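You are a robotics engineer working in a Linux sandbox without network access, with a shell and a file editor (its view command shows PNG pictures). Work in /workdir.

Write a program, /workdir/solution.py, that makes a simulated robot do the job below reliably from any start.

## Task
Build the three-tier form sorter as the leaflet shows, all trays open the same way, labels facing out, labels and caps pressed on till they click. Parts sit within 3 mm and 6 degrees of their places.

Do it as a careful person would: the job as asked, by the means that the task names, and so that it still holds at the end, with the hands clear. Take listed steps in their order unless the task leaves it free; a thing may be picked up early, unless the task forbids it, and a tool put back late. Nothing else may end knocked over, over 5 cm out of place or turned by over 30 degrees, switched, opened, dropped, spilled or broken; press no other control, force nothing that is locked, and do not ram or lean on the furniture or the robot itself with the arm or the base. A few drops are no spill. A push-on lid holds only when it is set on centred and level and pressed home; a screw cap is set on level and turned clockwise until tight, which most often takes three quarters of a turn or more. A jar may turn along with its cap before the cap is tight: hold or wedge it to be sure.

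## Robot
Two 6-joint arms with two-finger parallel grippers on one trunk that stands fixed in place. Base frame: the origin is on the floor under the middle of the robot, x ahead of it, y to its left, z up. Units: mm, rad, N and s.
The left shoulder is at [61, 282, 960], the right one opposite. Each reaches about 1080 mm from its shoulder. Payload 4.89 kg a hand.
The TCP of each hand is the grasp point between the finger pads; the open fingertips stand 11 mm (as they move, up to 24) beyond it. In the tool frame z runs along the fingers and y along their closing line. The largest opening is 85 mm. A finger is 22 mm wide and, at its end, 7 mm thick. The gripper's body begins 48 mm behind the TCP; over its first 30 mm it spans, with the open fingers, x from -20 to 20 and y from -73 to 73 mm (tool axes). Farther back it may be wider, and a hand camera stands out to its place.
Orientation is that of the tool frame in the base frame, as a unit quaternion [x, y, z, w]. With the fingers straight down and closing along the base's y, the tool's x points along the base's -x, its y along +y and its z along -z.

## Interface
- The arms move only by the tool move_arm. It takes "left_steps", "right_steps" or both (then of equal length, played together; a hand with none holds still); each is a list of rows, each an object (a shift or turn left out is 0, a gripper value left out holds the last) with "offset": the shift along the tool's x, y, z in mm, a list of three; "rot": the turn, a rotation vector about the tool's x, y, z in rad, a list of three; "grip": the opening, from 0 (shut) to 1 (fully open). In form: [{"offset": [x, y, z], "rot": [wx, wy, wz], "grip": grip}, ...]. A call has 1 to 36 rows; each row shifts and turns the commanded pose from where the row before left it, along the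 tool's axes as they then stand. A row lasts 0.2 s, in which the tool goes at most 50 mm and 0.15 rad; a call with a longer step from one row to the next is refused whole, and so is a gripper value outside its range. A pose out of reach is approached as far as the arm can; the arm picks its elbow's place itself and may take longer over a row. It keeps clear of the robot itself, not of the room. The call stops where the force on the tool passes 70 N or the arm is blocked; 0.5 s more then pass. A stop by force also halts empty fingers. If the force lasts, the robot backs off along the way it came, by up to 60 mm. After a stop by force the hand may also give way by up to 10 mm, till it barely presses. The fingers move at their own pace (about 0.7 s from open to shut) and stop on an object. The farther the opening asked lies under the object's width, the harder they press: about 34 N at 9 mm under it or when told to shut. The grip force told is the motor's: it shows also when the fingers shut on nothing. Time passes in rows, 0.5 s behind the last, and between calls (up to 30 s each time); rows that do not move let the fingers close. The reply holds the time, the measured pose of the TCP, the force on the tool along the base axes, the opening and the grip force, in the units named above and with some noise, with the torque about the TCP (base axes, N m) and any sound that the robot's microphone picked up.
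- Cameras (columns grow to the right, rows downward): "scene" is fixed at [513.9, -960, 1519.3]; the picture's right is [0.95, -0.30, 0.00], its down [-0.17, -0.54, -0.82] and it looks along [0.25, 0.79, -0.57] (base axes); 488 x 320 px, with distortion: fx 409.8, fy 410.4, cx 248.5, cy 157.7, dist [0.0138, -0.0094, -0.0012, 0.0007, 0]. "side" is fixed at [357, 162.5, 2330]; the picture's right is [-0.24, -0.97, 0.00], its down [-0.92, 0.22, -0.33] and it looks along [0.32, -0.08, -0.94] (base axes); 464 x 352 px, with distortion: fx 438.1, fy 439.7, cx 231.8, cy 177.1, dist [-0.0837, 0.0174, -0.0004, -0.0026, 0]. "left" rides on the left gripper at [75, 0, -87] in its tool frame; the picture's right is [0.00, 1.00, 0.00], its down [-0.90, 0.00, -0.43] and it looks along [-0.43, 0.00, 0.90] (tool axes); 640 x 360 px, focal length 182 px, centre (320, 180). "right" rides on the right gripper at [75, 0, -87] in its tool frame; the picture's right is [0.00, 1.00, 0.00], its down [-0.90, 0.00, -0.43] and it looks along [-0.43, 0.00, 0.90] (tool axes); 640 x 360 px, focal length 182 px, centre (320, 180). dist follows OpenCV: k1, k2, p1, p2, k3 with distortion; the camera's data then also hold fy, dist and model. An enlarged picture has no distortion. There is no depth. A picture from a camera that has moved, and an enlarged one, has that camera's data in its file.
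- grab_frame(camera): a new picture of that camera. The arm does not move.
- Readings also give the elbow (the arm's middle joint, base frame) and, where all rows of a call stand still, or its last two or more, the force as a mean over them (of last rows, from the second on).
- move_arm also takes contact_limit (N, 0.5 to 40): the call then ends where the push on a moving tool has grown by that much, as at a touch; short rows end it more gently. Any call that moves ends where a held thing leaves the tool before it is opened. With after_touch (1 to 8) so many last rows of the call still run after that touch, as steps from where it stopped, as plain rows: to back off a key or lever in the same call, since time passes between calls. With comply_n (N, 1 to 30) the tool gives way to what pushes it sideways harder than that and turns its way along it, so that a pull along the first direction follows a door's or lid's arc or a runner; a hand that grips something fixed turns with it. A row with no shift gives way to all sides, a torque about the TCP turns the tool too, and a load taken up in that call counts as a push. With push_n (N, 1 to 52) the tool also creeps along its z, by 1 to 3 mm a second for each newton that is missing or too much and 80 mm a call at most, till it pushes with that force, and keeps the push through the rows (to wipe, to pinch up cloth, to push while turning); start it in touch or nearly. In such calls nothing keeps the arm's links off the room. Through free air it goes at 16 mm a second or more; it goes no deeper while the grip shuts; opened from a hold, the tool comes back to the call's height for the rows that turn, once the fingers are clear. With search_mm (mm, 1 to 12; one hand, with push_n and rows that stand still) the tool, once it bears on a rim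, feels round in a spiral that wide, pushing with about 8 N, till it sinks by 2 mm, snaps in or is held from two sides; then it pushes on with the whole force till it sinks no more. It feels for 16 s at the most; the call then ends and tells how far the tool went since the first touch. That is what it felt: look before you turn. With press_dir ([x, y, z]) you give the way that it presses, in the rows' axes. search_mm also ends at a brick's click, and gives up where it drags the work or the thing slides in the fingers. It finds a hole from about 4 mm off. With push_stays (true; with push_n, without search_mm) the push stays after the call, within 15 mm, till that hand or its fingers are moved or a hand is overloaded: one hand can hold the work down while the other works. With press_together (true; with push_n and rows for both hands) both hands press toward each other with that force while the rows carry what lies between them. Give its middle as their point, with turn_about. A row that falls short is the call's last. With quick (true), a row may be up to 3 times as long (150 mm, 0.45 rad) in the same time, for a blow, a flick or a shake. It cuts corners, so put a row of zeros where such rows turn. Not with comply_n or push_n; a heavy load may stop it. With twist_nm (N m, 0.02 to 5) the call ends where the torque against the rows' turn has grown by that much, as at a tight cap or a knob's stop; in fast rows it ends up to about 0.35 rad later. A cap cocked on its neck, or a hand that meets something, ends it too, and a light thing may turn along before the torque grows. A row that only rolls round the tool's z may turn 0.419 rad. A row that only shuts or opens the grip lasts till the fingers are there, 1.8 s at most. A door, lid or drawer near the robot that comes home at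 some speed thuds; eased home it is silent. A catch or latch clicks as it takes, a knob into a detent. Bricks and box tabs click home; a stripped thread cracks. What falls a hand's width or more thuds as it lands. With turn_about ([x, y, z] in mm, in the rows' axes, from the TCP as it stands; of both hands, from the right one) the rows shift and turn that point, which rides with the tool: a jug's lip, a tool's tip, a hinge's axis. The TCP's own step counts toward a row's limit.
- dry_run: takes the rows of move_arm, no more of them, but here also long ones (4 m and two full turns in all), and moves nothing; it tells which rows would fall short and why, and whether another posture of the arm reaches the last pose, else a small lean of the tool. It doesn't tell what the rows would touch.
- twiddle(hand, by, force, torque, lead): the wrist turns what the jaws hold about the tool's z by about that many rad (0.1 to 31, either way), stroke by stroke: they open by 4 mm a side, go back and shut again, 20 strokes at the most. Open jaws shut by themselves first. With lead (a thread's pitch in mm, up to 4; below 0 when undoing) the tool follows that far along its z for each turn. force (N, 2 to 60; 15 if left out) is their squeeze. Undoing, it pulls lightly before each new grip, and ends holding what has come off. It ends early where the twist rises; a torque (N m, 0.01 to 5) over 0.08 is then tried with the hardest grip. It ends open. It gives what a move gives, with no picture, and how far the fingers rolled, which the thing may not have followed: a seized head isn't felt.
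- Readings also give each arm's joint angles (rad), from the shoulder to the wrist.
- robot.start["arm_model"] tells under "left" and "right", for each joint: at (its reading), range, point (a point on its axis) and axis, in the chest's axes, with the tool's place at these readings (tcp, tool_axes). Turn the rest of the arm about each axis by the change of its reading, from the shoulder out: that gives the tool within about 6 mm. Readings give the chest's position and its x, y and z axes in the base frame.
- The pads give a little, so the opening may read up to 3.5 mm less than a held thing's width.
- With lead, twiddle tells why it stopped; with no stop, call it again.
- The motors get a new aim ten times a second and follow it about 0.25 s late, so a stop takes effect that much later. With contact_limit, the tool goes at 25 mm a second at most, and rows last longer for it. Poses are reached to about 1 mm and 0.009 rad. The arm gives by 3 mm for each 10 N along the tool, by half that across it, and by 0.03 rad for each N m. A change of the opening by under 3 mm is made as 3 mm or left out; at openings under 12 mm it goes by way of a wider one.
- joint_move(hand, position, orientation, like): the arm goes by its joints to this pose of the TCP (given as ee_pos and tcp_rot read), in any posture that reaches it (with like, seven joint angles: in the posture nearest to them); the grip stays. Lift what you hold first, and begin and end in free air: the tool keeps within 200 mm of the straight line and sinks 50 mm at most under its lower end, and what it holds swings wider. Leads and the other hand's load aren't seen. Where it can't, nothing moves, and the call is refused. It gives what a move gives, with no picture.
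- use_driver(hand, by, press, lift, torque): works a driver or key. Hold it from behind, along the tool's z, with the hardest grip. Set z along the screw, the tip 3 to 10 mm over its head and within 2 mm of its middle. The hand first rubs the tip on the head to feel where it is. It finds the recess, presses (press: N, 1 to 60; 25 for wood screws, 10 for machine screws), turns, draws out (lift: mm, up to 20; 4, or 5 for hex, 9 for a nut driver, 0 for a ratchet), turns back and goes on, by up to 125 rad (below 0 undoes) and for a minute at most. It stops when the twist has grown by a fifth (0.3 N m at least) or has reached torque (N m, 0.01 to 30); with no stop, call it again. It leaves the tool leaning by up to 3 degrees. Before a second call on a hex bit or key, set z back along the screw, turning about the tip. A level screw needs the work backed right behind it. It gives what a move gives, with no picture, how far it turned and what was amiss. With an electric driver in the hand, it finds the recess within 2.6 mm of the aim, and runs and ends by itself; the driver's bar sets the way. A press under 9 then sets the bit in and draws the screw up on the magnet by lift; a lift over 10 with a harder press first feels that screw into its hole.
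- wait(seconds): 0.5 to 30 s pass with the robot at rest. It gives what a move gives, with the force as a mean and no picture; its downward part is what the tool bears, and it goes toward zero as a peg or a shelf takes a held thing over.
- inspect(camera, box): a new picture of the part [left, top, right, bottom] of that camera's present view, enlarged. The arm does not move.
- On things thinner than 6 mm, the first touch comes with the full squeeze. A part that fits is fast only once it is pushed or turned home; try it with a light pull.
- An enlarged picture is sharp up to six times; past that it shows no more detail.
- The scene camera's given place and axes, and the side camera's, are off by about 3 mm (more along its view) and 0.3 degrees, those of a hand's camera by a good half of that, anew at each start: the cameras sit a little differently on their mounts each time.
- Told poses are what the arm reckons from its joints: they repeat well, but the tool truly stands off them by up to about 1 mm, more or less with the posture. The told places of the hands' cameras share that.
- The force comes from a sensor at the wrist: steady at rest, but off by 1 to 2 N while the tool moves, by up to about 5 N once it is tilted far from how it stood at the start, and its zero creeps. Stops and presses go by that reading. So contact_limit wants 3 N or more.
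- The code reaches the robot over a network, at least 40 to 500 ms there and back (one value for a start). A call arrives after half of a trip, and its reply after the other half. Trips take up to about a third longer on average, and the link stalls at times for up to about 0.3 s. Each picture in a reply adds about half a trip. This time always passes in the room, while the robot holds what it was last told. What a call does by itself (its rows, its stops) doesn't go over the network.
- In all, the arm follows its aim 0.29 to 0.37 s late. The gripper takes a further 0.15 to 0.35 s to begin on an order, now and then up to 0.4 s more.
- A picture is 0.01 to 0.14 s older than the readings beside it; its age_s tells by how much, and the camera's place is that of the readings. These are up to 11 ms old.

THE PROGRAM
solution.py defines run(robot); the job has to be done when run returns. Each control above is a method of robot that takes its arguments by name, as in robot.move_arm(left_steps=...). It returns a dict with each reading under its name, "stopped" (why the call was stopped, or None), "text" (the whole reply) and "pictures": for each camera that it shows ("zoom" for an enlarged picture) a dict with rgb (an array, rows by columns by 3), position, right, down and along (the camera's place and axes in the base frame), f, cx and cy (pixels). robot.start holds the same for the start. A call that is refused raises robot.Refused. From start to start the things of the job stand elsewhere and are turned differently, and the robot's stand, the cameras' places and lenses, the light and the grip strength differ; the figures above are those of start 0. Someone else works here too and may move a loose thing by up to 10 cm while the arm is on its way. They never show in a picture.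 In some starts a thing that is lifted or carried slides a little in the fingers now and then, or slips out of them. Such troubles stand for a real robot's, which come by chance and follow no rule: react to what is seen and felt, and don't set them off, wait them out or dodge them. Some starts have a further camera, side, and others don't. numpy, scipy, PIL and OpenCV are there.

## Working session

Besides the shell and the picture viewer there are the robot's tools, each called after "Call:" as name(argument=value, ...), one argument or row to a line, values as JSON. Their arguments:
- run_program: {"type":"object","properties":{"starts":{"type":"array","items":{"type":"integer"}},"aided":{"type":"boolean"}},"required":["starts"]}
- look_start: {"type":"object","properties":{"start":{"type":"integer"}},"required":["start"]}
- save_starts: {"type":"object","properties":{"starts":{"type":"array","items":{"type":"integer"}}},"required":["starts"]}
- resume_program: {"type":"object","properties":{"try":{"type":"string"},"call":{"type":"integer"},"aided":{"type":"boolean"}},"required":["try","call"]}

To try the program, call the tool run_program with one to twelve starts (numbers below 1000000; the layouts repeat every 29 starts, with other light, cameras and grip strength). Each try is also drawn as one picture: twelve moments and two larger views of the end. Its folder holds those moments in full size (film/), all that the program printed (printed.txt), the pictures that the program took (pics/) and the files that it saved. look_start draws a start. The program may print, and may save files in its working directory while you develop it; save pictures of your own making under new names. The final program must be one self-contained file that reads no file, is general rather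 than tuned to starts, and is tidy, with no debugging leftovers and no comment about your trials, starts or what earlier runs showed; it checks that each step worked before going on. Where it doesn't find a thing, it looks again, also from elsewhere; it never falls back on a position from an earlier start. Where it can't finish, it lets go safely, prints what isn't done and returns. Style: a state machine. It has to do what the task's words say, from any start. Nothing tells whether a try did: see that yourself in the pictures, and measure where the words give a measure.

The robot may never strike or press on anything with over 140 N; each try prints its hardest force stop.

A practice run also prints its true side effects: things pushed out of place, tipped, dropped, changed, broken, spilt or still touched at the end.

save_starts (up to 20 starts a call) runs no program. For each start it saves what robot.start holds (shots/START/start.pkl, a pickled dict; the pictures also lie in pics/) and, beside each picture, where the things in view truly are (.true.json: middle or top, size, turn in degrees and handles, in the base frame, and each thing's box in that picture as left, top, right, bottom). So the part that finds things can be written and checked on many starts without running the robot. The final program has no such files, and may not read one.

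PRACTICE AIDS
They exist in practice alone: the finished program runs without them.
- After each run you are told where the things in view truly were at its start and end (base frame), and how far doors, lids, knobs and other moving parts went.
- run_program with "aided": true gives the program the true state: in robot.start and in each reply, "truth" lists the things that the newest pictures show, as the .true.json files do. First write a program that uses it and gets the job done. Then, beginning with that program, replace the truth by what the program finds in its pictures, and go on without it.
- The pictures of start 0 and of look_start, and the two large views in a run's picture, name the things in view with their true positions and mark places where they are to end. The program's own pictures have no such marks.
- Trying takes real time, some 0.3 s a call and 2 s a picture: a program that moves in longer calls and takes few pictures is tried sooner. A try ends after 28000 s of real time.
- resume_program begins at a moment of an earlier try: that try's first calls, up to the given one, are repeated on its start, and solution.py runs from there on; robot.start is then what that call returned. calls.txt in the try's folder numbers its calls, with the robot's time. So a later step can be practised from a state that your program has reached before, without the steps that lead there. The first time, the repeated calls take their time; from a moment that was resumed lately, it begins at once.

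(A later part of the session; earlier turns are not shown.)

```bash
cd /workdir && cat dev/f_find.py
```

```text
# ---------------------------------------------------- finding things in views

DEBUG = False


def level_grid(origin, xs, ys, z):
    x, y = np.meshgrid(xs, ys, indexing="ij")
    return apply(origin, np.stack([x, y, np.full(x.shape, float(z))], -1))


def find_table(views, level):
    """The frame at the table's front left corner, x toward the back."""
    grid = level_grid(np.eye(4), np.arange(300, 1300, 4), np.arange(-1000, 1100, 4), level)
    wood = sum(view.shows("wood", grid) for view in views) > 0
    labels, _ = ndimage.label(ndimage.binary_opening(wood, iterations=2))
    top = labels == np.bincount(labels[labels > 0], minlength=1).argmax()
    if not 20000 < top.sum() < 90000:
        raise Setback("the table's top is not seen")
    rim = grid[top & ~ndimage.binary_erosion(top)]

    def straightest(direction, sign):
        along = sign * rim @ direction
        counts, bins = np.histogram(along, np.arange(along.max() - 150, along.max() + 4, 2))
        counts = np.convolve(counts, np.ones(3), "same")
        return counts.max(), sign * (bins[counts.argmax()] + 1)

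    yaw = max(np.arange(-0.35, 0.35, 0.003), key=lambda a: straightest(turn(Z * a)[:, 0], -1)[0])
    R = turn(Z * yaw)
    return frame(R @ (straightest(R[:, 0], -1)[1], straightest(R[:, 1], 1)[1], level), R)


def paper_edge(views, table, depths, length):
    """The frame on the table where wood gives way to paper along a line of this length."""
    xs, ys = np.arange(depths[0] - 90, depths[1] + 90, 3.0), np.arange(-1190, -10, 3.0)
    grid = level_grid(table, xs, ys, 0)
    paper = np.ones(grid.shape[:2], np.float32)
    for view in views:
        tone = view.read(view.tone, view.project(grid))
        pale = np.clip(1 - (tone[..., 0] - tone[..., 2]) / view.warmth, 0, 0.7)
        paper = np.where(view.sees(grid.reshape(-1, 3)).reshape(paper.shape), np.minimum(paper, pale), paper)
    rise = np.maximum(np.roll(paper, -3, 0) - np.roll(paper, 3, 0), 0) * (np.roll(paper, -3, 0) < 1)
    best = (0.0,)
    for yaw in np.arange(-0.3, 0.3, 0.015):
        along = np.arange(-length / 2, length / 2, 9.0)
        line = np.rint(np.outer(along, (-math.sin(yaw), math.cos(yaw))) / 3).astype(int)
        worth = sum(np.roll(rise, -step, (0, 1)) for step in line)[30:-30]
        i, j = np.unravel_index(worth.argmax(), worth.shape)
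        best = max(best, (worth[i, j], xs[i + 30], ys[j], yaw))
    return table @ flat_frame(best[1], best[2], 0, best[3])


def find_backdrop(views, table, depth):
    """The wall, the leaflet that leans behind this depth, and the boxes behind it, as bodies."""
    leaflet = paper_edge(views, table, (depth, depth + 150), 430)
    behind = (inverse(table) @ leaflet)[0, 3] + 60
    boxes = (inverse(table) @ paper_edge(views, table, (behind, behind + 160), 300))[0, 3]
    return [(Shape([[(-900, 900), (0, 100), (-700, 1500)]], pitch=5000), table),
            (Shape([[(-5, 150), (-235, 235), (0, 330)]], pitch=1000), leaflet @ frame(R=turn(Y * 0.25))),
            (Shape([[(boxes - 12, 800), (-1200, 0), (0, 260)]], pitch=5000), table)]


def fit_tray(part, guess, views, spread, bodies=()):
    """The better of the two ways round in which a level tray may stand."""
    fits = [fit(part.shape, guess @ frame(R=turn(Z * angle)), views, spread, bodies)
            for angle in (0, np.pi)]
    return max(fits, key=lambda found: found.share)


def find_tray(part, views, level):
    """A level tray whose floor lies near this height."""
    grid = level_grid(np.eye(4), np.arange(400, 1300, 3), np.arange(-900, 900, 3), level + 22)
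    best = Fit(None, 0.0, 0)
    for view in views:
        labels, count = ndimage.label(ndimage.binary_opening(view.shows(part.colour, grid), iterations=3))
        for label in range(1, count + 1):
            cells = grid[labels == label][:, :2].astype(np.float32)
            if not 20000 < 9 * len(cells) < 75000:
                continue
            (x, y), (length, width), angle = cv2.minAreaRect(cells)
            guess = flat_frame(x, y, level, math.radians(angle + (90 if width > length else 0)))
            rough = fit(part.shape, guess, views, (14, 14, 1, 0, 0, 0.1))
            found = fit_tray(part, rough.pose, views, (3, 3, 0.3, 0, 0, 0.02))
            best = max(best, found, key=lambda each: each.share)
    return best.pose if best.share > 0.35 else None


def find_rack(views, table, middle, side):
    """The packing board on one side of the base tray, by the risers that stand in its rail."""
    level = table[2, 3] + RAIL_TOP + 42
    tops = np.array([view.on_level(uv, level) for view in views
                     for uv in view.blobs("pale", level, 0, 25, 260)]).reshape(-1, 3)
    across = side * (tops - middle) @ table[:3, 1]
    tops = tops[(across > 200) & (across < 560)]
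    best, guess = 0.0, None
    for top, slot, yaw in itertools.product(tops, RAIL_RISERS, np.arange(-0.3, 0.3, 0.015)):
        along = turn(Z * yaw) @ table[:3, 0]
        places = top + np.outer(np.array(RAIL_RISERS) - slot, along)
        near = np.exp(-((places[:, None] - tops) ** 2).sum(2) / 50).sum(1)
        if np.sqrt(near).sum() > best:
            best = np.sqrt(near).sum()
            guess = flat_frame(*(top - slot * along)[:2], table[2, 3], yaw + yaw_of(table))
    return guess if best > 2.6 else None


def grain(size):
    """How much coarser than for a small part the search for a thing of this size may be."""
    return max(1.0, size / 36)


class Silhouette:
    """The patch of a colour near a point as one view has it, on a plane of small cells."""

    effort = 0, 14

    def __init__(self, view, colour, point, size, bodies, convex):
        self.eye, self.depth = view.eye, np.linalg.norm(point - view.eye)
        self.axes = axes_from(point - view.eye, view.camera[:3, 1])
        self.cell = grain(size)
        self.half = int(size / self.cell + 14)
        steps = self.cell * np.arange(-self.half, self.half + 1.0)
        plane = level_grid(frame(point, self.axes), steps, steps, 0)
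        uv = view.project(plane)
        blocked = ~view.sees(view.on_level(uv, point[2] + 2).reshape(-1, 3), bodies).reshape(uv.shape[:2])
        mask = ndimage.binary_opening(view.shows(colour, plane) & ~blocked, iterations=1 if convex else 2)
        labels, count = ndimage.label(mask)
        weight = np.exp(-(steps[:, None] ** 2 + steps ** 2) / size ** 2)
        self.area, self.middle = 0, point
        if count:
            mask = labels == 1 + np.argmax(ndimage.sum(weight, labels, range(1, count + 1)))
            if convex:
                hull = cv2.convexHull(np.argwhere(mask)[:, ::-1].astype(np.int32))
                mask = cv2.fillConvexPoly(np.zeros(mask.shape, np.uint8), hull, 1) > 0
            mask = ndimage.binary_fill_holes(mask)
            self.area, self.middle = mask.sum(), plane[mask].mean(0)
        around = ndimage.binary_dilation(mask, iterations=9) & ~ndimage.binary_dilation(mask, iterations=3)
        self.worth = np.zeros(mask.shape, np.float32)
        if self.area and (around & ~blocked).any():
            tone = view.read(view.tone, uv)
            tone = tone + 1.2 * (tone - tone.mean(2, keepdims=True))
            own = np.median(tone[ndimage.binary_erosion(mask, iterations=2) | (mask & (self.area < 150))], 0)
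            contrast = np.median(tone[around & ~blocked], 0) - own
            worth = np.clip((0.42 - (tone - own) @ contrast / (contrast @ contrast + 1e-3)) / 0.15, -1, 1)
            worth = np.where(ndimage.binary_dilation(mask, iterations=3), worth, np.minimum(worth, 0))
            core = ndimage.binary_erosion(ndimage.binary_dilation(mask, iterations=3), iterations=5)
            worth = np.where(mask if convex else core, 1.0, worth) * ~blocked
            self.worth[:] = worth.T / max(worth[worth > 0].sum(), 80)

    def scores(self, shape, poses):
        """How well the shape covers the patch and no more, in each of the poses."""
        corners = []
        for piece in shape.pieces:
            v = (placed(poses, piece) - self.eye) @ self.axes
            cells = self.depth / self.cell * v[..., :2] / v[..., 2:] + self.half
            corners.append(np.rint(16 * cells).astype(np.int32))
        scores = []
        for candidate in zip(*corners):
            canvas = np.zeros_like(self.worth)
            for points in candidate:
                cv2.fillConvexPoly(canvas, cv2.convexHull(points), 1.0, cv2.LINE_4, 4)
            scores.append(np.vdot(canvas, self.worth))
        return np.array(scores)


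class Edges:
    """The edges in one view that no known body accounts for, as a field of doubled directions."""

    effort = -4, 80

    def __init__(self, view, point, size, bodies):
        self.view, scale = view, view.scale(point)
        tone = view.tone + 1.7 * (view.tone - view.tone.mean(2, keepdims=True))
        tone = cv2.GaussianBlur(tone, (0, 0), 0.3 * scale)
        down, right = np.gradient(tone, axis=(0, 1))
        field = ((down - 1j * right) ** 2).mean(2)
        field /= np.abs(field) + EDGE ** 2
        grid = np.stack(np.meshgrid(np.arange(4, view.width, 8), np.arange(4, view.height, 8)), -1)
        free = in_sight(view.eye + 150 * view.rays(grid.reshape(-1, 2)), view.eye, view.blockers)
        free = cv2.erode(free.reshape(grid.shape[:2]).astype(np.uint8), None)
        free = cv2.resize(free, (view.width, view.height))
        for shape, pose in bodies:
            lines = shape.outline(apply(inverse(pose), view.eye))
            lines = lines[view.sees(apply(pose, lines[:, 0]), [body for body in bodies if body[1] is not pose])]
            ends = view.project(apply(pose, lines[:, :1] + lines[:, 1:] * [[-4], [4]]))
            cv2.polylines(free, list(np.rint(ends).astype(np.int32)), False, 0, int(1 + 3.5 * scale))
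        field = (np.dstack([field.real, field.imag]) * free[..., None]).astype(np.float32)
        self.field = cv2.GaussianBlur(field, (0, 0), 1.1 * grain(size) * scale)
        self.density = cv2.GaussianBlur(np.linalg.norm(field, axis=2) ** 2, (0, 0), 0.3 * size * scale)

    def wealth(self, points):
        """How rich in such edges the picture is round each point."""
        uv = self.view.project(points)
        return self.view.read(self.density, uv) * self.view.inside(uv)

    def scores(self, shape, poses):
        """How well the shape's lines lie on the edges, in each of the poses."""
        scores = []
        for first in range(0, len(poses), 3000):
            points, along = shape.sketches(poses[first:first + 3000], self.view.eye)
            uv = self.view.project(points)
            way = unit(self.view.project(points + along) - uv)
            field = self.view.read(self.field, uv)
            match = field[..., 0] * (2 * way[..., 0] ** 2 - 1) + field[..., 1] * 2 * way.prod(-1)
            scores.append((match * self.view.inside(uv)).mean(1))
        return 1.6 * np.concatenate(scores)


def crossing(outlines, point):
    """Where the rays through the middles of the patches meet."""
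    A, b = 0.01 * np.eye(3), 0.01 * point
    for outline in outlines:
        ray = unit(outline.middle - outline.eye)
        across = np.eye(3) - np.outer(ray, ray)
        A, b = A + across, b + across @ outline.eye
    return np.linalg.solve(A, b)


def unlike(shape, poses, count, least):
    """The places in the list of the first poses whose turns set the shape apart by the least."""
    chosen = []
    for k, pose in enumerate(poses):
        points = (np.vstack(shape.pieces) - shape.middle) @ pose[:3, :3].T
        if all(shape.distance(points @ poses[j][:3, :3] + shape.middle).max() > least * grain(shape.size)
               for j in chosen):
            chosen.append(k)
            if len(chosen) == count:
                break
    return chosen


def likely_poses(shape, poses, play, clues, bodies, count):
    """Those of the poses that suit the clues best, each moved within the play to suit them."""
    def suiting(poses):
        return np.mean([clue.scores(shape, poses) for clue in clues], 0)

    def worth(poses):
        sunk = -clearance(placed(poses, np.vstack(shape.pieces)), 0.0, bodies, 2.0)
        return suiting(poses) - 0.02 * np.maximum(sunk - 1.5, 0)

    rng = np.random.default_rng(2)
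    poses = poses[np.argsort(-suiting(poses))[:300]]
    poses = poses[np.argsort(-worth(poses))]
    poses = poses[unlike(shape, poses, 2 * count, 3.0)]
    first, trials = clues[0].effort
    for width in 0.8 ** np.arange(first, 9):
        step = rng.normal(size=(len(poses), trials, 6)) * width * play
        step[:, 0] = 0
        tried = np.repeat(poses, trials, 0)
        tried[:, :3, 3] += step[..., :3].reshape(-1, 3)
        tried[:, :3, :3] = turn(step[..., 3:].reshape(-1, 3)) @ tried[:, :3, :3]
        poses = tried[trials * np.arange(len(poses)) + worth(tried).reshape(-1, trials).argmax(1)]
    poses = poses[np.argsort(-worth(poses))]
    return poses[unlike(shape, poses, count, 1.8)]


def lying_poses(kind, spots, step):
    """A kind's poses at rest on each of the spots, turned round in steps."""
    turned = np.array([flat_frame(0, 0, 0, yaw) @ rest for rest in kind.rests
                       for yaw in np.arange(0, kind.period, step / math.sqrt(grain(kind.shape.size)))])
    poses = np.tile(turned, (len(spots), 1, 1))
    poses[:, :3, 3] += np.repeat(spots, len(turned), 0)
    return poses


def play_of(shape, flat):
    """How far a guess at a lying or leaning pose may be off."""
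    shift, angle = 2 * grain(shape.size), 0.12
    return np.array((shift, shift, 0.4, 0.01, 0.01, angle) if flat else (shift,) * 3 + (angle,) * 3)


def prominence(shape, poses, clues):
    """How much better the shape suits the edges in each pose than one length before and behind it."""
    extent = shape.most - shape.least
    length = extent * (extent == extent.max())
    return np.mean([sum(weight * clue.scores(shape, poses @ frame(way * length))
                        for way, weight in ((0, 1), (-1, -0.5), (1, -0.5))) for clue in clues], 0)


def spot_by_edges(part, spots, views, bodies):
    """The likeliest poses, each with its merit, of a part that lies over any of the spots."""
    shape = part.shape
    clues = [Edges(view, spots.mean(0), shape.size, bodies) for view in views]
    if shape.size > 50:
        spots = np.vstack([spots + lift * Z for lift in (0, 12, 24, 34)])
    spots = spots[np.argsort(-sum(clue.wealth(spots + 5 * Z) for clue in clues))[:2000]]
    poses = lying_poses(part.kind, spots, 0.17)
    poses = poses[np.argsort(-sum(clue.scores(shape, poses) for clue in clues))[:8000]]
    scores, found = prominence(shape, poses, clues), []
    for _ in range(5):
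        pose = poses[scores.argmax()]
        scores[np.linalg.norm(poses[:, :3, 3] - pose[:3, 3], axis=1) < 0.7 * shape.size] = -9
        pose = likely_poses(shape, pose[None], play_of(shape, False), clues, bodies, 1)[0]
        pose, share, _ = fit(shape, pose, views, play_of(shape, False) / 2, bodies)
        found.append((share + 2 * prominence(shape, pose[None], clues)[0], pose))
    return sorted(found, key=lambda each: -each[0])


Guess = collections.namedtuple("Guess", "pose merit margin flat")


def identify(part, point, spots, views, bodies, by_colour):
    """How a loose part near the point lies, over one of the spots; a Guess, or None.

    It is told by its patch of colour or else by its edges alone. The margin tells by how much the
    merit beats that of any quite different pose.
    """
    shape, reach = part.shape, 0.0 if by_colour else 0.55 * part.shape.size
    for _ in range(2 if by_colour else 0):
        clues = [Silhouette(view, part.colour, point, shape.size, bodies, not shape.round)
                 for view in views if view.sees(point[None])[0]]
        clues = [clue for clue in clues if clue.area > 80]
        if len(clues) < 2:
            return None
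        point = crossing(clues, point)
    if not len(spots):
        return None
    if not by_colour:
        clues = [Edges(view, point, shape.size, bodies) for view in views]
    away = np.linalg.norm(spots[:, :2] - point[:2], axis=1)
    lying = lying_poses(part.kind, spots[away <= away.min() + 1.3 * reach], 0.15)
    turns = Rotation.random(500 if by_colour else 40000, random_state=2).as_matrix()
    leaning = np.tile(np.eye(4), (len(turns), 1, 1))
    leaning[:, :3, :3] = turns
    leaning[:, :3, 3] = point - turns @ shape.middle + np.random.default_rng(2).normal(0, reach / 2, (len(turns), 3))
    guesses = []
    for poses, flat, count in [(lying, True, 4), (leaning, False, 6)] + [(lying, False, 3)] * (not by_colour):
        play = play_of(shape, flat)
        for pose in likely_poses(shape, poses, play, clues, bodies, count):
            found = fit(shape, fit(shape, pose, views, play, bodies).pose, views, play / 2, bodies)
            suits = np.mean([clue.scores(shape, found.pose[None]) for clue in clues] if by_colour
                            else prominence(shape, found.pose[None], clues))
            gap = abs(clearance(apply(found.pose, np.vstack([*shape.pieces, shape.points]))[None], 0.0, bodies, 4.0)[0])
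            merit = found.share + 2 * suits + 0.08 * flat - 0.04 * max(gap - 1.5, 0)
            guesses.append(Guess(found.pose, merit, 0.0, flat))
    guesses.sort(key=lambda guess: -guess.merit)
    rivals = unlike(shape, [guess.pose for guess in guesses], 2, 4.5)[1:]
    if DEBUG: print('     ', ' '.join(f"[{r.merit:.2f} {'F' if r.flat else ''} t{np.degrees(angle_between(r.pose[:3,2],Z)):.0f}]" for r in guesses[:6]))
    return guesses[0]._replace(margin=guesses[0].merit - (guesses[rivals[0]].merit if rivals else 0))


def label_facing(part, pose, views, bodies):
    """The label's pose with the slot down and the window in front, or None if these aren't seen."""
    def face(normal, *groups):
        for view in views:
            if unit(view.eye - pose[:3, 3]) @ pose[:3, :3] @ normal > 0.28:
                placed = [apply(pose, group) for group in groups]
                if view.sees(np.vstack(placed), bodies).mean() > 0.8:
                    yield view, placed

    slot, window = [], []
    for sign in (-1, 1):
        line = [(x, y, 10 * sign) for x in (-1, 0, 1) for y in range(-12, 13, 4)]
        ends = [(x, y, 10 * sign) for x in (-2, 0, 2) for y in (-24, -21, 21, 24)]
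        for view, placed in face(sign * Z, line, ends):
            inner, outer = (np.median(view.read(view.tone, view.project(p)).max(1)) for p in placed)
            slot.append(sign * np.clip(outer - inner - 0.17, -0.17, 0.3))
        pane = [(6 * sign, y, z) for y in range(-20, 21, 4) for z in (-4, 0, 4)]
        for view, placed in face(sign * X, pane):
            window.append(sign * (0.55 - view.shows(part.colour, placed[0]).mean()))
    if abs(sum(slot)) < 0.08 or abs(sum(window)) < 0.2:
        return None
    x, z = -np.sign(sum(window)), -np.sign(sum(slot))
    return pose @ frame(R=np.diag([x, x * z, z]))


def clearance(points, radii, bodies, enough=60.0):
    """For each set of balls (n, m, 3), the least gap to the bodies, up to `enough`."""
    gaps = np.full(points.shape[:2], enough)
    radii = np.broadcast_to(radii, gaps.shape)
    low, high = points.min((0, 1)) - radii.max() - enough, points.max((0, 1)) + radii.max() + enough
    for shape, pose in bodies:
        middle = apply(pose, shape.middle)
        extent = np.abs(pose[:3, :3]) @ (shape.most - shape.middle)
        if (middle + extent < low).any() or (middle - extent > high).any():
            continue
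        near = points[..., 2] - radii < middle[2] + extent[2] + enough
        local = apply(inverse(pose), points[near])
        close = (np.abs(local - shape.middle) - (shape.most - shape.middle)).max(1) < radii[near] + enough
        near[near] = close
        gaps[near] = np.minimum(gaps[near], shape.distance(local[close]) - radii[near])
    return gaps.min(1)


def open_spots(bodies, point, radius, pitch):
    """Points in a grid round a point, each on the topmost surface of the bodies there."""
    half = int(radius)
    heights = np.zeros((2 * half + 1, 2 * half + 1), np.float32)
    pieces = [apply(pose, piece) for shape, pose in bodies for piece in shape.pieces]
    for piece in sorted(pieces, key=lambda piece: piece[:, 2].max()):
        corners = np.rint(piece[:, :2] - point[:2] + half).astype(np.int32)
        cv2.fillConvexPoly(heights, cv2.convexHull(corners), float(piece[:, 2].max()))
    rows, columns = np.nonzero(heights)
    wanted = ((rows - half) % pitch == 0) & ((columns - half) % pitch == 0)
    return np.column_stack([columns - half + point[0], rows - half + point[1], heights[rows, columns]])[wanted]
```

```bash
cd /workdir && cat dev/h_bench.py dev/i_plan.py
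```

```text
# ------------------------------------------------- what is known of the bench

TABLE_HEIGHT = 740.0
COLOURS = ("blue", "green", "red")
Step = collections.namedtuple("Step", "name choices support seat")


@functools.lru_cache(maxsize=None)
def lump(radius):
    """Stands in for a thing that has only been sighted."""
    return Shape(rods=[(0, 0, -10, max(12, radius / 2.6), radius, radius)], pitch=100)


class Bench:
    """The table, what stands fast on it, the parts of the kit, and the steps of the leaflet."""

    def __init__(self):
        kinds = make_kinds()
        self.trays = [Part(f"{colour} tray", kinds["top tray" if colour == "red" else "tray"], colour)
                      for colour in COLOURS]
        self.labels = [Part(f"{colour} label", kinds["label"], colour) for colour in COLOURS]
        self.risers = [Part("riser", kinds["riser"], "pale") for _ in range(8)]
        self.caps = [Part("cap", kinds["cap"], "black") for _ in range(4)]
        self.divider = Part("divider", kinds["divider"], "pale")
        self.parts = [*self.trays, *self.labels, *self.risers, *self.caps, self.divider]
        self.table = None
        self.ground, self.backdrop = [], []
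        self.steps = list(self._leaflet())

    def _leaflet(self):
        """The steps in their order. A seat is given in the frame of the base tray."""
        corners = [f"{'rear' if x > 0 else 'front'} {'left' if y > 0 else 'right'}" for x, y in HOLES]
        for tier, (tray, label) in enumerate(zip(self.trays, self.labels)):
            floor = tier * TIER
            if tier > 0:
                yield Step(tray.name, [tray], self.trays[tier - 1], frame(Z * floor))
            if tier == 2:
                yield Step("divider", [self.divider], tray, frame((GUIDE_X, 0, floor + 23)))
            yield Step(label.name, [label], tray, frame((-115.5, 0, floor + 26)))
            name, choices, height = ("cap", self.caps, 7) if tier == 2 else ("riser", self.risers, 20)
            for corner, (x, y) in zip(corners, HOLES):
                yield Step(f"{corner} {name} on the {tray.name}", choices, tray,
                           frame((x, y, floor + TRAY_HEIGHT + height)))

    def things(self, *without):
        return [part for part in self.parts if part.pose is not None and part not in without]

    def solids(self, *without):
        """The bodies whose shapes and places are known well."""
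        return self.ground + [(part.shape, part.pose) for part in self.things(*without) if part.sure]

    def obstacles(self, *without):
        """All that a hand has to keep clear of."""
        lumps = [(lump(round(part.shape.size)), part.pose) for part in self.things(*without) if not part.sure]
        return self.solids(*without) + self.backdrop + lumps

    def surface(self, eye, ray):
        """Where a ray first meets a known surface, or None."""
        points = eye + np.arange(40, 1200, 1.5)[:, None] * ray
        solid = clearance(points[:, None], 0.0, self.solids(), 1.0) < 0
        return points[solid.argmax()] if solid.any() else None

    def by_colour(self, part, points):
        """Whether the part would stand out by its colour at each of these points."""
        if part not in self.labels:
            return np.full(len(points), part.colour != "pale")
        tray = self.trays[self.labels.index(part)]
        return (np.abs(apply(inverse(tray.pose), points) - 18 * Z) > (130, 96, 34)).any(1)

    def goal(self, step):
        return self.trays[0].pose @ step.seat

    def top_tray(self):
        return [tray for tray in self.trays if tray.seat is not None][-1]

    def move_tower(self, pose):
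        """Takes a new pose of the topmost built-in tray for all that is built together."""
        base = flat_frame(*pose[:2, 3], TABLE_HEIGHT, yaw_of(pose))
        for part in self.parts:
            if part.seat is not None:
                part.pose = base @ part.seat

    def levels(self, points, *without):
        """The height of the topmost known surface at each of the points' places."""
        heights = np.arange(TABLE_HEIGHT + 230.5, TABLE_HEIGHT - 2, -1.0)
        column = points[:, None] * (1, 1, 0) + heights[:, None] * Z
        solid = clearance(column.reshape(-1, 1, 3), 0.0, self.solids(*without), 1.0) < 0
        solid = solid.reshape(len(points), -1)
        return np.where(solid.any(1), heights[solid.argmax(1)] + 0.5, 0.0)

    def settled(self, part, pose):
        """The pose with a round part's y axis level, and laid flat where it nearly lies flat."""
        R = pose[:3, :3]
        if part.shape.round and abs(R[2, 2]) < 0.995:
            R = axes_from(R[:, 2], np.cross(Z, R[:, 2]))
        up = np.abs(R[2]).argmax()
        flat = frame(pose[:3, 3], swing(R[:, up] * np.sign(R[2, up]), Z) @ R)
        points = apply(flat, part.shape.points)
        drop = points[:, 2].min() - self.levels(pose[None, :3, 3], part)[0]
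        if part.shape.size * math.acos(min(abs(R[2, up]), 1)) < 2.8 and abs(drop) < 2:
            return shifted(flat, -drop * Z)
        return frame(pose[:3, 3], R)

    def clearings(self, part):
        """Level places with room round them, where a small part can be laid down."""
        spots = level_grid(self.table, np.arange(48, 340, 24), np.arange(-1100, -99, 25), 0).reshape(-1, 3)
        ring = np.array([turn(Z * angle)[:, 0] for angle in np.arange(8) * np.pi / 4])
        spots[:, 2] = self.levels(spots, part)
        above = spots[:, None] + np.vstack([Z, Z + 22 * ring]) * (1, 1, 26)
        room = clearance(above, 0.0, self.obstacles(part))
        spots = spots[(room > 24) & (spots[:, 2] < TABLE_HEIGHT + 20)]
        round_about = self.levels((spots[:, None] + 38 * ring).reshape(-1, 3), part).reshape(-1, 8)
        spots = spots[(round_about == spots[:, 2:]).all(1)]
        for tray in self.things(part):
            if tray in self.trays and (tray.colour == part.colour or tray.seat is not None):
                spots = spots[(np.abs(apply(inverse(tray.pose), spots)[:, :2]) > (117, 83)).any(1)]
        return spots


# ---------------------------------------------------------------- planning

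Move = collections.namedtuple("Move", "arm pick hold width spare risk place final")
SPARE = 7
HEADROOM = 58.0
SLIDE = 18.0
REGRIP = 3.0
TOOL_AXES = np.array([turn(turn(Z * heading)[:, 0] * tilt) @ turn(Z * roll) @ DOWN
                      for tilt, count in ((0, 1), (0.3, 6), (0.6, 10), (0.9, 12))
                      for heading in np.arange(count) * 2 * np.pi / count
                      for roll in np.arange(12) * np.pi / 6])


def raised(poses, by):
    """Tool poses drawn back upward within the plane of their finger pads."""
    closing = poses[..., :3, 1]
    poses = poses.copy()
    poses[..., :3, 3] += by * unit(Z - closing * closing[..., 2:])
    return poses


class Planner:
    """Chooses holds, routes and places to look from."""

    def __init__(self, bench, arms):
        self.bench, self.arms = bench, arms
        self.misses = []

    def other(self, arm):
        return self.arms[1 - self.arms.index(arm)]

    def reach_costs(self, arm, tools, bodies):
        """How awkward each tool pose is for the arm; infinite where it can't stand or rise."""
        q, room = arm.kinematics.solve(tools)
        room = np.minimum(room, arm.kinematics.solve(frame(Z * HEADROOM) @ tools)[1])
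        costs = np.where(room > 0.04, 2 * np.exp(-np.maximum(room, 0) / 0.12), np.inf)
        able = np.isfinite(costs)
        if able.any():
            gap = clearance(*arm.link_balls(q[able]), bodies, 30.0)
            across = np.maximum(-arm.kinematics.side * tools[able, 1, 3], 0) / 250
            costs[able] += np.where(gap > 0, 0.5 - gap / 60 + across, np.inf)
        return costs

    def hand_costs(self, tools, widths, bodies, spare, margin):
        """How cramped, steep and hard to watch each hold is, whichever arm takes it."""
        gaps = np.full(len(tools), -9.0)
        for width in np.unique(widths):
            balls = grip_balls(int(width), spare)
            near = np.flatnonzero((widths == width) & (tools[:, 2, 2] < -0.2))
            lowest = (tools[near, 2, :3] @ balls[:, :3].T - balls[:, 3]).min(1) + tools[near, 2, 3]
            near = near[lowest > TABLE_HEIGHT + margin]
            if len(near):
                gaps[near] = clearance(placed(tools[near], balls[:, :3]), balls[:, 3], bodies, 10.0)
        tilt = np.arccos(np.clip(-tools[:, 2, 2], -1, 1))
        sight = np.arccos(np.clip(-tools[:, 2, :3] @ unit((-75, 0, 100)), -1, 1))
        costs = 2.5 * np.exp(-np.maximum(gaps, 0) / 2.5) + 0.8 * tilt ** 2 + (sight - 0.55) ** 2
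        return np.where(gaps > margin, costs, np.inf)

    def hold_costs(self, kind, pose, holds, widths, bodies, spare=SPARE, margin=1.2):
        """The cost (arm, hold) of holding a part that lies so, and the tool's pose for each."""
        tools = ((pose @ kind.turns)[:, None] @ holds).reshape(-1, 4, 4)
        hand = self.hand_costs(tools, np.tile(np.rint(widths), len(kind.turns)), bodies, spare, margin)
        costs, able = np.full((len(self.arms), len(tools)), np.inf), np.isfinite(hand)
        if able.any():
            for row, arm in zip(costs, self.arms):
                row[able] = hand[able] + self.reach_costs(arm, tools[able], bodies)
        costs = costs.reshape(len(self.arms), len(kind.turns), len(holds))
        return costs.min(1), pose @ kind.turns[costs.argmin(1)] @ holds

    def first_costs(self, part, pose, spare):
        """The cost (arm, hold) of each way to pick a part up, and the tool's pose for each."""
        kind = part.kind
        costs, picks = self.hold_costs(kind, pose, kind.holds, kind.widths, self.bench.obstacles(part), spare)
        for miss in self.misses:
            costs += 3 * (np.abs(picks - miss) < frame((6, 6, 6), 0.15) + 0.01).all((2, 3))
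        return costs + kind.costs, picks

    def stages(self, part, rests):
        """Poses in which the part may be laid down to be taken anew."""
        spots, found = self.bench.clearings(part), []
        for y in (300, 60, -250) if len(spots) else ():
            spot = spots[np.hypot(spots[:, 0] - 620, 0.5 * (spots[:, 1] - y)).argmin()]
            found += [flat_frame(*spot, yaw) @ rest for rest in rests
                      for yaw in yaw_of(self.bench.table) + np.arange(12) * np.pi / 6]
        return found

    def plan(self, part, goal, fall=0.0):
        """The first move of the cheapest way to bring a part to its goal, or None.

        Where the direct way is poor, the part may be laid down and taken anew, several times over.
        It may then be let go so far above the surface as the fall says.
        """
        kind, bodies = part.kind, self.bench.obstacles(part)
        first, picks = self.first_costs(part, part.pose, SPARE)
        last = to_go = self.hold_costs(kind, goal, kind.holds, kind.widths, bodies)[0]
        rests = [shifted(rest, fall * Z) for rest in kind.rests]
        stages = self.stages(part, rests) if (first + last).min() > 7 and part.shape.size < 100 else []
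        if stages:
            costs = np.array([self.hold_costs(kind, stage, kind.holds, kind.widths, bodies)[0]
                              for stage in stages])
            for _ in range(3):
                onward = (costs + kind.costs + to_go).min((1, 2)) + REGRIP
                by_way = costs + onward[:, None, None]
                to_go = np.minimum(last, by_way.min(0))
        a, h = np.unravel_index((first + to_go).argmin(), first.shape)
        note("plan", part.name, first[a, h], to_go[a, h], (first + last).min(), kind.costs[h])
        if not np.isfinite(first[a, h] + to_go[a, h]):
            return None
        final = last[a, h] <= to_go[a, h]
        return Move(self.arms[a], picks[a, h], inverse(part.pose) @ picks[a, h], kind.widths[h], SPARE,
                    first[a, h], goal if final else stages[by_way[:, a, h].argmin()], final)

    def fishing(self, part):
        """A rough move that only takes a part out into the open, or None.

        The fingers shut on it as it lies, so it may turn between them.
        """
        kind, middle, moves = part.kind, part.pose[:3, 3], []
        if part in self.bench.caps:
            options = [(frame(middle + Z), 17, 0.0)]
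        else:
            options = [(frame(middle, turn(Z * skew) @ part.pose[:3, :3]), SPARE + round(35 * abs(skew)),
                        6 * abs(skew)) for skew in (0, -0.25, 0.25, -0.5, 0.5)]
        for pose, spare, penalty in options:
            costs, picks = self.first_costs(part, pose, spare)
            a, h = np.unravel_index((costs + kind.costs).argmin(), costs.shape)
            if np.isfinite(costs[a, h]):
                moves.append(Move(self.arms[a], picks[a, h], inverse(pose) @ picks[a, h], kind.widths[h],
                                  spare, costs[a, h] + penalty, None, False))
        note("fishing", part.name, *[move.risk for move in moves])
        return min(moves, key=lambda move: move.risk, default=None)

    def meeting(self, giver, goal):
        """How the other hand may take the giver's load over in the air: the giver's pose and a Move."""
        part, taker = giver.load, self.other(giver)
        kind, bodies = part.kind, self.bench.obstacles(part)
        last = self.hold_costs(kind, goal, kind.holds, kind.widths, bodies)[0][self.arms.index(taker)]
        theirs, mine = hand_balls(round(giver.opening) + 10), hand_balls(30)
        best = (np.inf,)
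        for h, flip in itertools.product(np.flatnonzero(np.isfinite(last)), kind.turns):
            hold = flip @ kind.holds[h]
            apart = np.linalg.norm(apply(hold, mine[:, :3])[:, None] - apply(giver.hold, theirs[:, :3]), axis=2)
            spread = angle_between(hold[:3, 2], giver.hold[:3, 2])
            if (apart - mine[:, 3:] - theirs[:, 3]).min() < 10 or spread < 1.1:
                continue
            R = axes_from(-Z, giver.kinematics.side * Y) @ axes_from(
                hold[:3, 2] + giver.hold[:3, 2], hold[:3, 2] - giver.hold[:3, 2]).T
            for back in (60, 140):
                pose = frame(self.bench.trays[0].pose[:3, 3] + (-back, 0, 270), R)
                cost = last[h] + kind.costs[h] + sum(self.reach_costs(arm, (pose @ grasp)[None], bodies)[0]
                                                     for arm, grasp in ((giver, giver.hold), (taker, hold)))
                if cost < best[0]:
                    best = cost, pose @ giver.hold, Move(taker, pose @ hold, hold, kind.widths[h], 26, cost, goal, True)
        if not np.isfinite(best[0]):
            raise Setback(f"no way is found to hand the {part.name} over")
        return best[1:]

    def dragging(self, part):
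        """How shut fingertips may bear on a cornered part and draw it out: arm, pose and way; or None."""
        bodies, middle = self.bench.obstacles(part), apply(part.pose, part.shape.middle)
        ways = np.array([turn(Z * angle)[:, 0] for angle in np.arange(16) * np.pi / 8])
        walls = [body for body in bodies if body[1] is not self.bench.table]
        room = sum(clearance((middle + step * ways + height * Z)[:, None], 0.0, walls, 12 + height)
                   for step in (8, 16, 30) for height in (0, 20, 100))
        way = ways[room.argmax()]
        for lead in (0, 4, 8):
            column = middle + np.arange(40, -1, -0.5)[:, None] * Z
            top = column[np.argmax(part.shape.distance(apply(inverse(part.pose), column)) < 0)]
            found = self.pressing(top + lead * way, bodies)
            if found is not None:
                return (*found, way)
        return None

    def placing(self, arm, places):
        """The best of these places for the arm's load, turned as suits the hold; or None."""
        part, k = arm.load, self.arms.index(arm)
        bodies, best = self.bench.obstacles(part), (np.inf, None)
        for place in places:
            costs, tools = self.hold_costs(part.kind, place, arm.hold[None], [arm.opening], bodies, margin=-0.5)
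            if costs[k, 0] < best[0]:
                best = costs[k, 0], tools[k, 0] @ inverse(arm.hold)
        return best[1]

    def laying(self, arm):
        """A pose in the open for the arm's load, leaning as it does now; or None."""
        part, balls = arm.load, arm.hand_balls()
        lowest = (apply(arm.pose, balls[:, :3])[:, 2] - balls[:, 3]).min()
        return self.placing(arm, self.stages(part, [frame(Z * (part.pose[2, 3] - lowest + 1), part.pose[:3, :3])]))

    def spare(self, tool, width, bodies, most):
        """How much wider than a part the fingers can stand at this pose."""
        spares = [spare for spare in (36, 24, 16, 11, SPARE) if spare <= most]
        gaps = [clearance(placed(tool[None], balls[:, :3]), balls[:, 3], bodies, 3.0)[0]
                for balls in (grip_balls(round(width), spare) for spare in spares)]
        return next(spare for spare, gap in zip(spares, gaps) if gap >= gaps[-1] - 0.1)

    def gaps(self, arm, tools, balls):
        """The least gap of the arm, its hand and its load to all else, for each tool pose.

        A load wants more room below it, since it may slide down in the fingers.
        """
        q, room = arm.kinematics.solve(tools)
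        bodies, other = self.bench.obstacles(arm.load), self.other(arm)
        hand = placed(tools, balls[:, :3])
        links, radii = arm.link_balls(q)
        gaps = np.minimum(clearance(hand, balls[:, 3], bodies, 30.0), clearance(links, radii, bodies, 30.0) + 10)
        load = hand[:, balls[:, 3] == 0]
        if load.size:
            gaps = np.minimum(gaps, np.maximum(clearance(load - SLIDE * Z, 0.0, bodies, 30.0), 0) + 5)
        theirs, their_radii = other.link_balls(other.kinematics.solve(other.pose)[0])
        coarse = hand_balls(round(other.opening))[::4]
        theirs = np.vstack([theirs[0], apply(other.pose, coarse[:, :3])])
        their_radii = np.append(their_radii, coarse[:, 3] + 15)
        mine, radii = np.hstack([links, hand[:, ::3]]), np.append(radii, balls[::3, 3] + 10)
        apart = np.linalg.norm(mine[:, :, None] - theirs, axis=3) - radii[:, None] - their_radii
        return np.where(room > 0.0, np.minimum(gaps, apart.min((1, 2))), -100.0)

    def legs(self, arm, A, B):
        """The straight way from one pose to another, if the arm can follow it, else the joints' way."""
        distance, angle = gap_between(A, B)
        shares = np.linspace(0, 1, 2 + int(max(distance / 15, angle / 0.06)))
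        straight = np.array([blend(A, B, share) for share in shares])
        q, room = arm.kinematics.solve(straight)
        if room.min() >= min(room[0], room[-1], 0.1) - 0.02 and np.abs(np.diff(q, axis=0)).max() < 0.2:
            return straight
        shares = np.linspace(0, 1, 2 + int(np.abs(q[-1] - q[0]).sum() / 0.05))
        curved = arm.kinematics.links(q[0] + shares[:, None] * (q[-1] - q[0]))[0]
        curved[0], curved[-1] = A, B
        return curved

    def route(self, arm, goal, opening=None):
        """Legs from where the arm stands to the goal that keep clear of all that is known."""
        start, balls = arm.pose, arm.hand_balls()
        if opening is not None:
            balls = np.vstack([balls, hand_balls(round(opening))])
        ends = np.maximum(self.gaps(arm, np.array([start, goal]), balls), -5)
        best, margin = None, -3.0
        for ways in self._ways(arm, start, goal):
            if len(ways) > 2 and arm.kinematics.solve(ways[1:-1])[1].min() < 0.02:
                continue
            legs = [self.legs(arm, a, b) for a, b in zip(ways, ways[1:])]
            tools = np.concatenate(legs)
            away = [np.linalg.norm(tools[:, :3, 3] - end[:3, 3], axis=1) for end in (start, goal)]
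            needed = np.minimum(18, np.minimum(ends[0] + 0.15 * away[0], ends[1] + 0.15 * away[1]) - 1)
            gaps = self.gaps(arm, tools[1:], balls)
            worst = (np.where(gaps > 10, np.maximum(gaps - needed[1:], -2), gaps - needed[1:])).min()
            if worst >= 0:
                return legs
            if worst > margin:
                best, margin = legs, worst
        if best is None:
            raise Setback(f"the {arm.hand} arm finds no free way")
        return best

    def _ways(self, arm, start, goal):
        """Corners for routes, the likeliest first."""
        def over(pose, level, back):
            inward = unit((arm.kinematics.base - pose[:3, 3]) * (1, 1, 0))
            return shifted(pose, max(level - pose[2, 3], 0) * Z + back * inward)

        yield [start, goal]
        low = min(start[2, 3], goal[2, 3])
        for back in (0, 45, 110):
            for level in low + np.array([45, 90, 140, 200, 260, 330]):
                lifted = [over(pose, level, back * (level > pose[2, 3])) for pose in (start, goal)]
                yield [start] + [up for up, end in zip(lifted, (start, goal)) if up[2, 3] > end[2, 3]] + [goal]
        for level in (0, 80, 160):
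            for y in (200, 330, 60):
                middle = frame((520, arm.kinematics.side * y, TABLE_HEIGHT + 330), blend(start, goal, 0.5)[:3, :3])
                yield [start, over(start, start[2, 3] + level + 1, 0.3 * level), middle,
                       over(goal, goal[2, 3] + level + 1, 0.3 * level), goal]

    def vantage(self, arm, point, distance, merit, bodies):
        """A tool pose whose camera shows the point, from a direction that has merit; or None."""
        ways = np.array([turn(Z * heading) @ (math.sin(slant), 0, math.cos(slant))
                         for slant, count in ((0, 1), (0.3, 8), (0.6, 16), (0.85, 16))
                         for heading in np.arange(count) * 2 * np.pi / count])
        worth = np.array([merit(way) if in_sight(point[None], point + 400 * way, bodies)[0] else -np.inf
                          for way in ways])
        camera = arm.camera(np.eye(4))
        sight = -(ways @ TOOL_AXES) @ camera[:3, :3]
        across, down = (sight[..., k] / np.maximum(sight[..., 2], 1e-3) for k in (0, 1))
        axes, way = np.nonzero((np.abs(across) < 0.8) & (down > -0.65) & (down < -0.08) & np.isfinite(worth))
        tools = np.tile(np.eye(4), (len(way), 1, 1))
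        tools[:, :3, :3] = TOOL_AXES[axes]
        tools[:, :3, 3] = point + distance * ways[way] - TOOL_AXES[axes] @ camera[:3, 3]
        q, room = arm.kinematics.solve(tools)
        effort = np.abs(q - arm.kinematics.solve(arm.pose)[0]).max(1, initial=0)
        order = np.argsort(0.25 * effort + 0.15 * np.abs(across[axes, way]) - worth[way])
        order = order[room[order] > 0.1]
        for first in range(0, min(len(order), 600), 60):
            batch = tools[order[first:first + 60]]
            free = self.gaps(arm, batch, arm.hand_balls()) > 20
            if free.any():
                return batch[free.argmax()]
        return None

    def pressing(self, point, bodies):
        """The arm and the pose with which shut fingertips best bear on a point from above, or None."""
        R = np.array([turn(Z * heading) @ turn(X * tilt) @ DOWN for heading in np.arange(24) * np.pi / 12
                      for tilt in (0, -0.2, 0.2, -0.35, 0.35, -0.5, 0.5, -0.65, 0.65, -0.8, 0.8)])
        tips = np.column_stack([np.zeros(len(R)), -6 * np.sign(R[:, 2, 1].round(3)), np.full(len(R), finger_tip(0))])
        tools, balls = np.tile(np.eye(4), (len(R), 1, 1)), hand_balls(0)
        tools[:, :3, :3], tools[:, :3, 3] = R, point - np.einsum("nij,nj->ni", R, tips)
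        gaps = clearance(placed(tools, balls[:, :3]), balls[:, 3], bodies, 12.0)
        cramp = np.where(gaps > 1.5, 2 - gaps / 6, np.inf) + 3 * (1 - R[:, 2, 2] ** 2)
        costs = np.array([cramp + self.reach_costs(arm, tools, bodies) + np.linalg.norm(arm.pose[:3, 3] - point) / 800
                          + 0.1 * np.abs(arm.kinematics.solve(tools)[0] - arm.kinematics.solve(arm.pose)[0]).max(1)
                          for arm in self.arms])
        a, k = np.unravel_index(costs.argmin(), costs.shape)
        return (self.arms[a], tools[k]) if np.isfinite(costs[a, k]) else None
```

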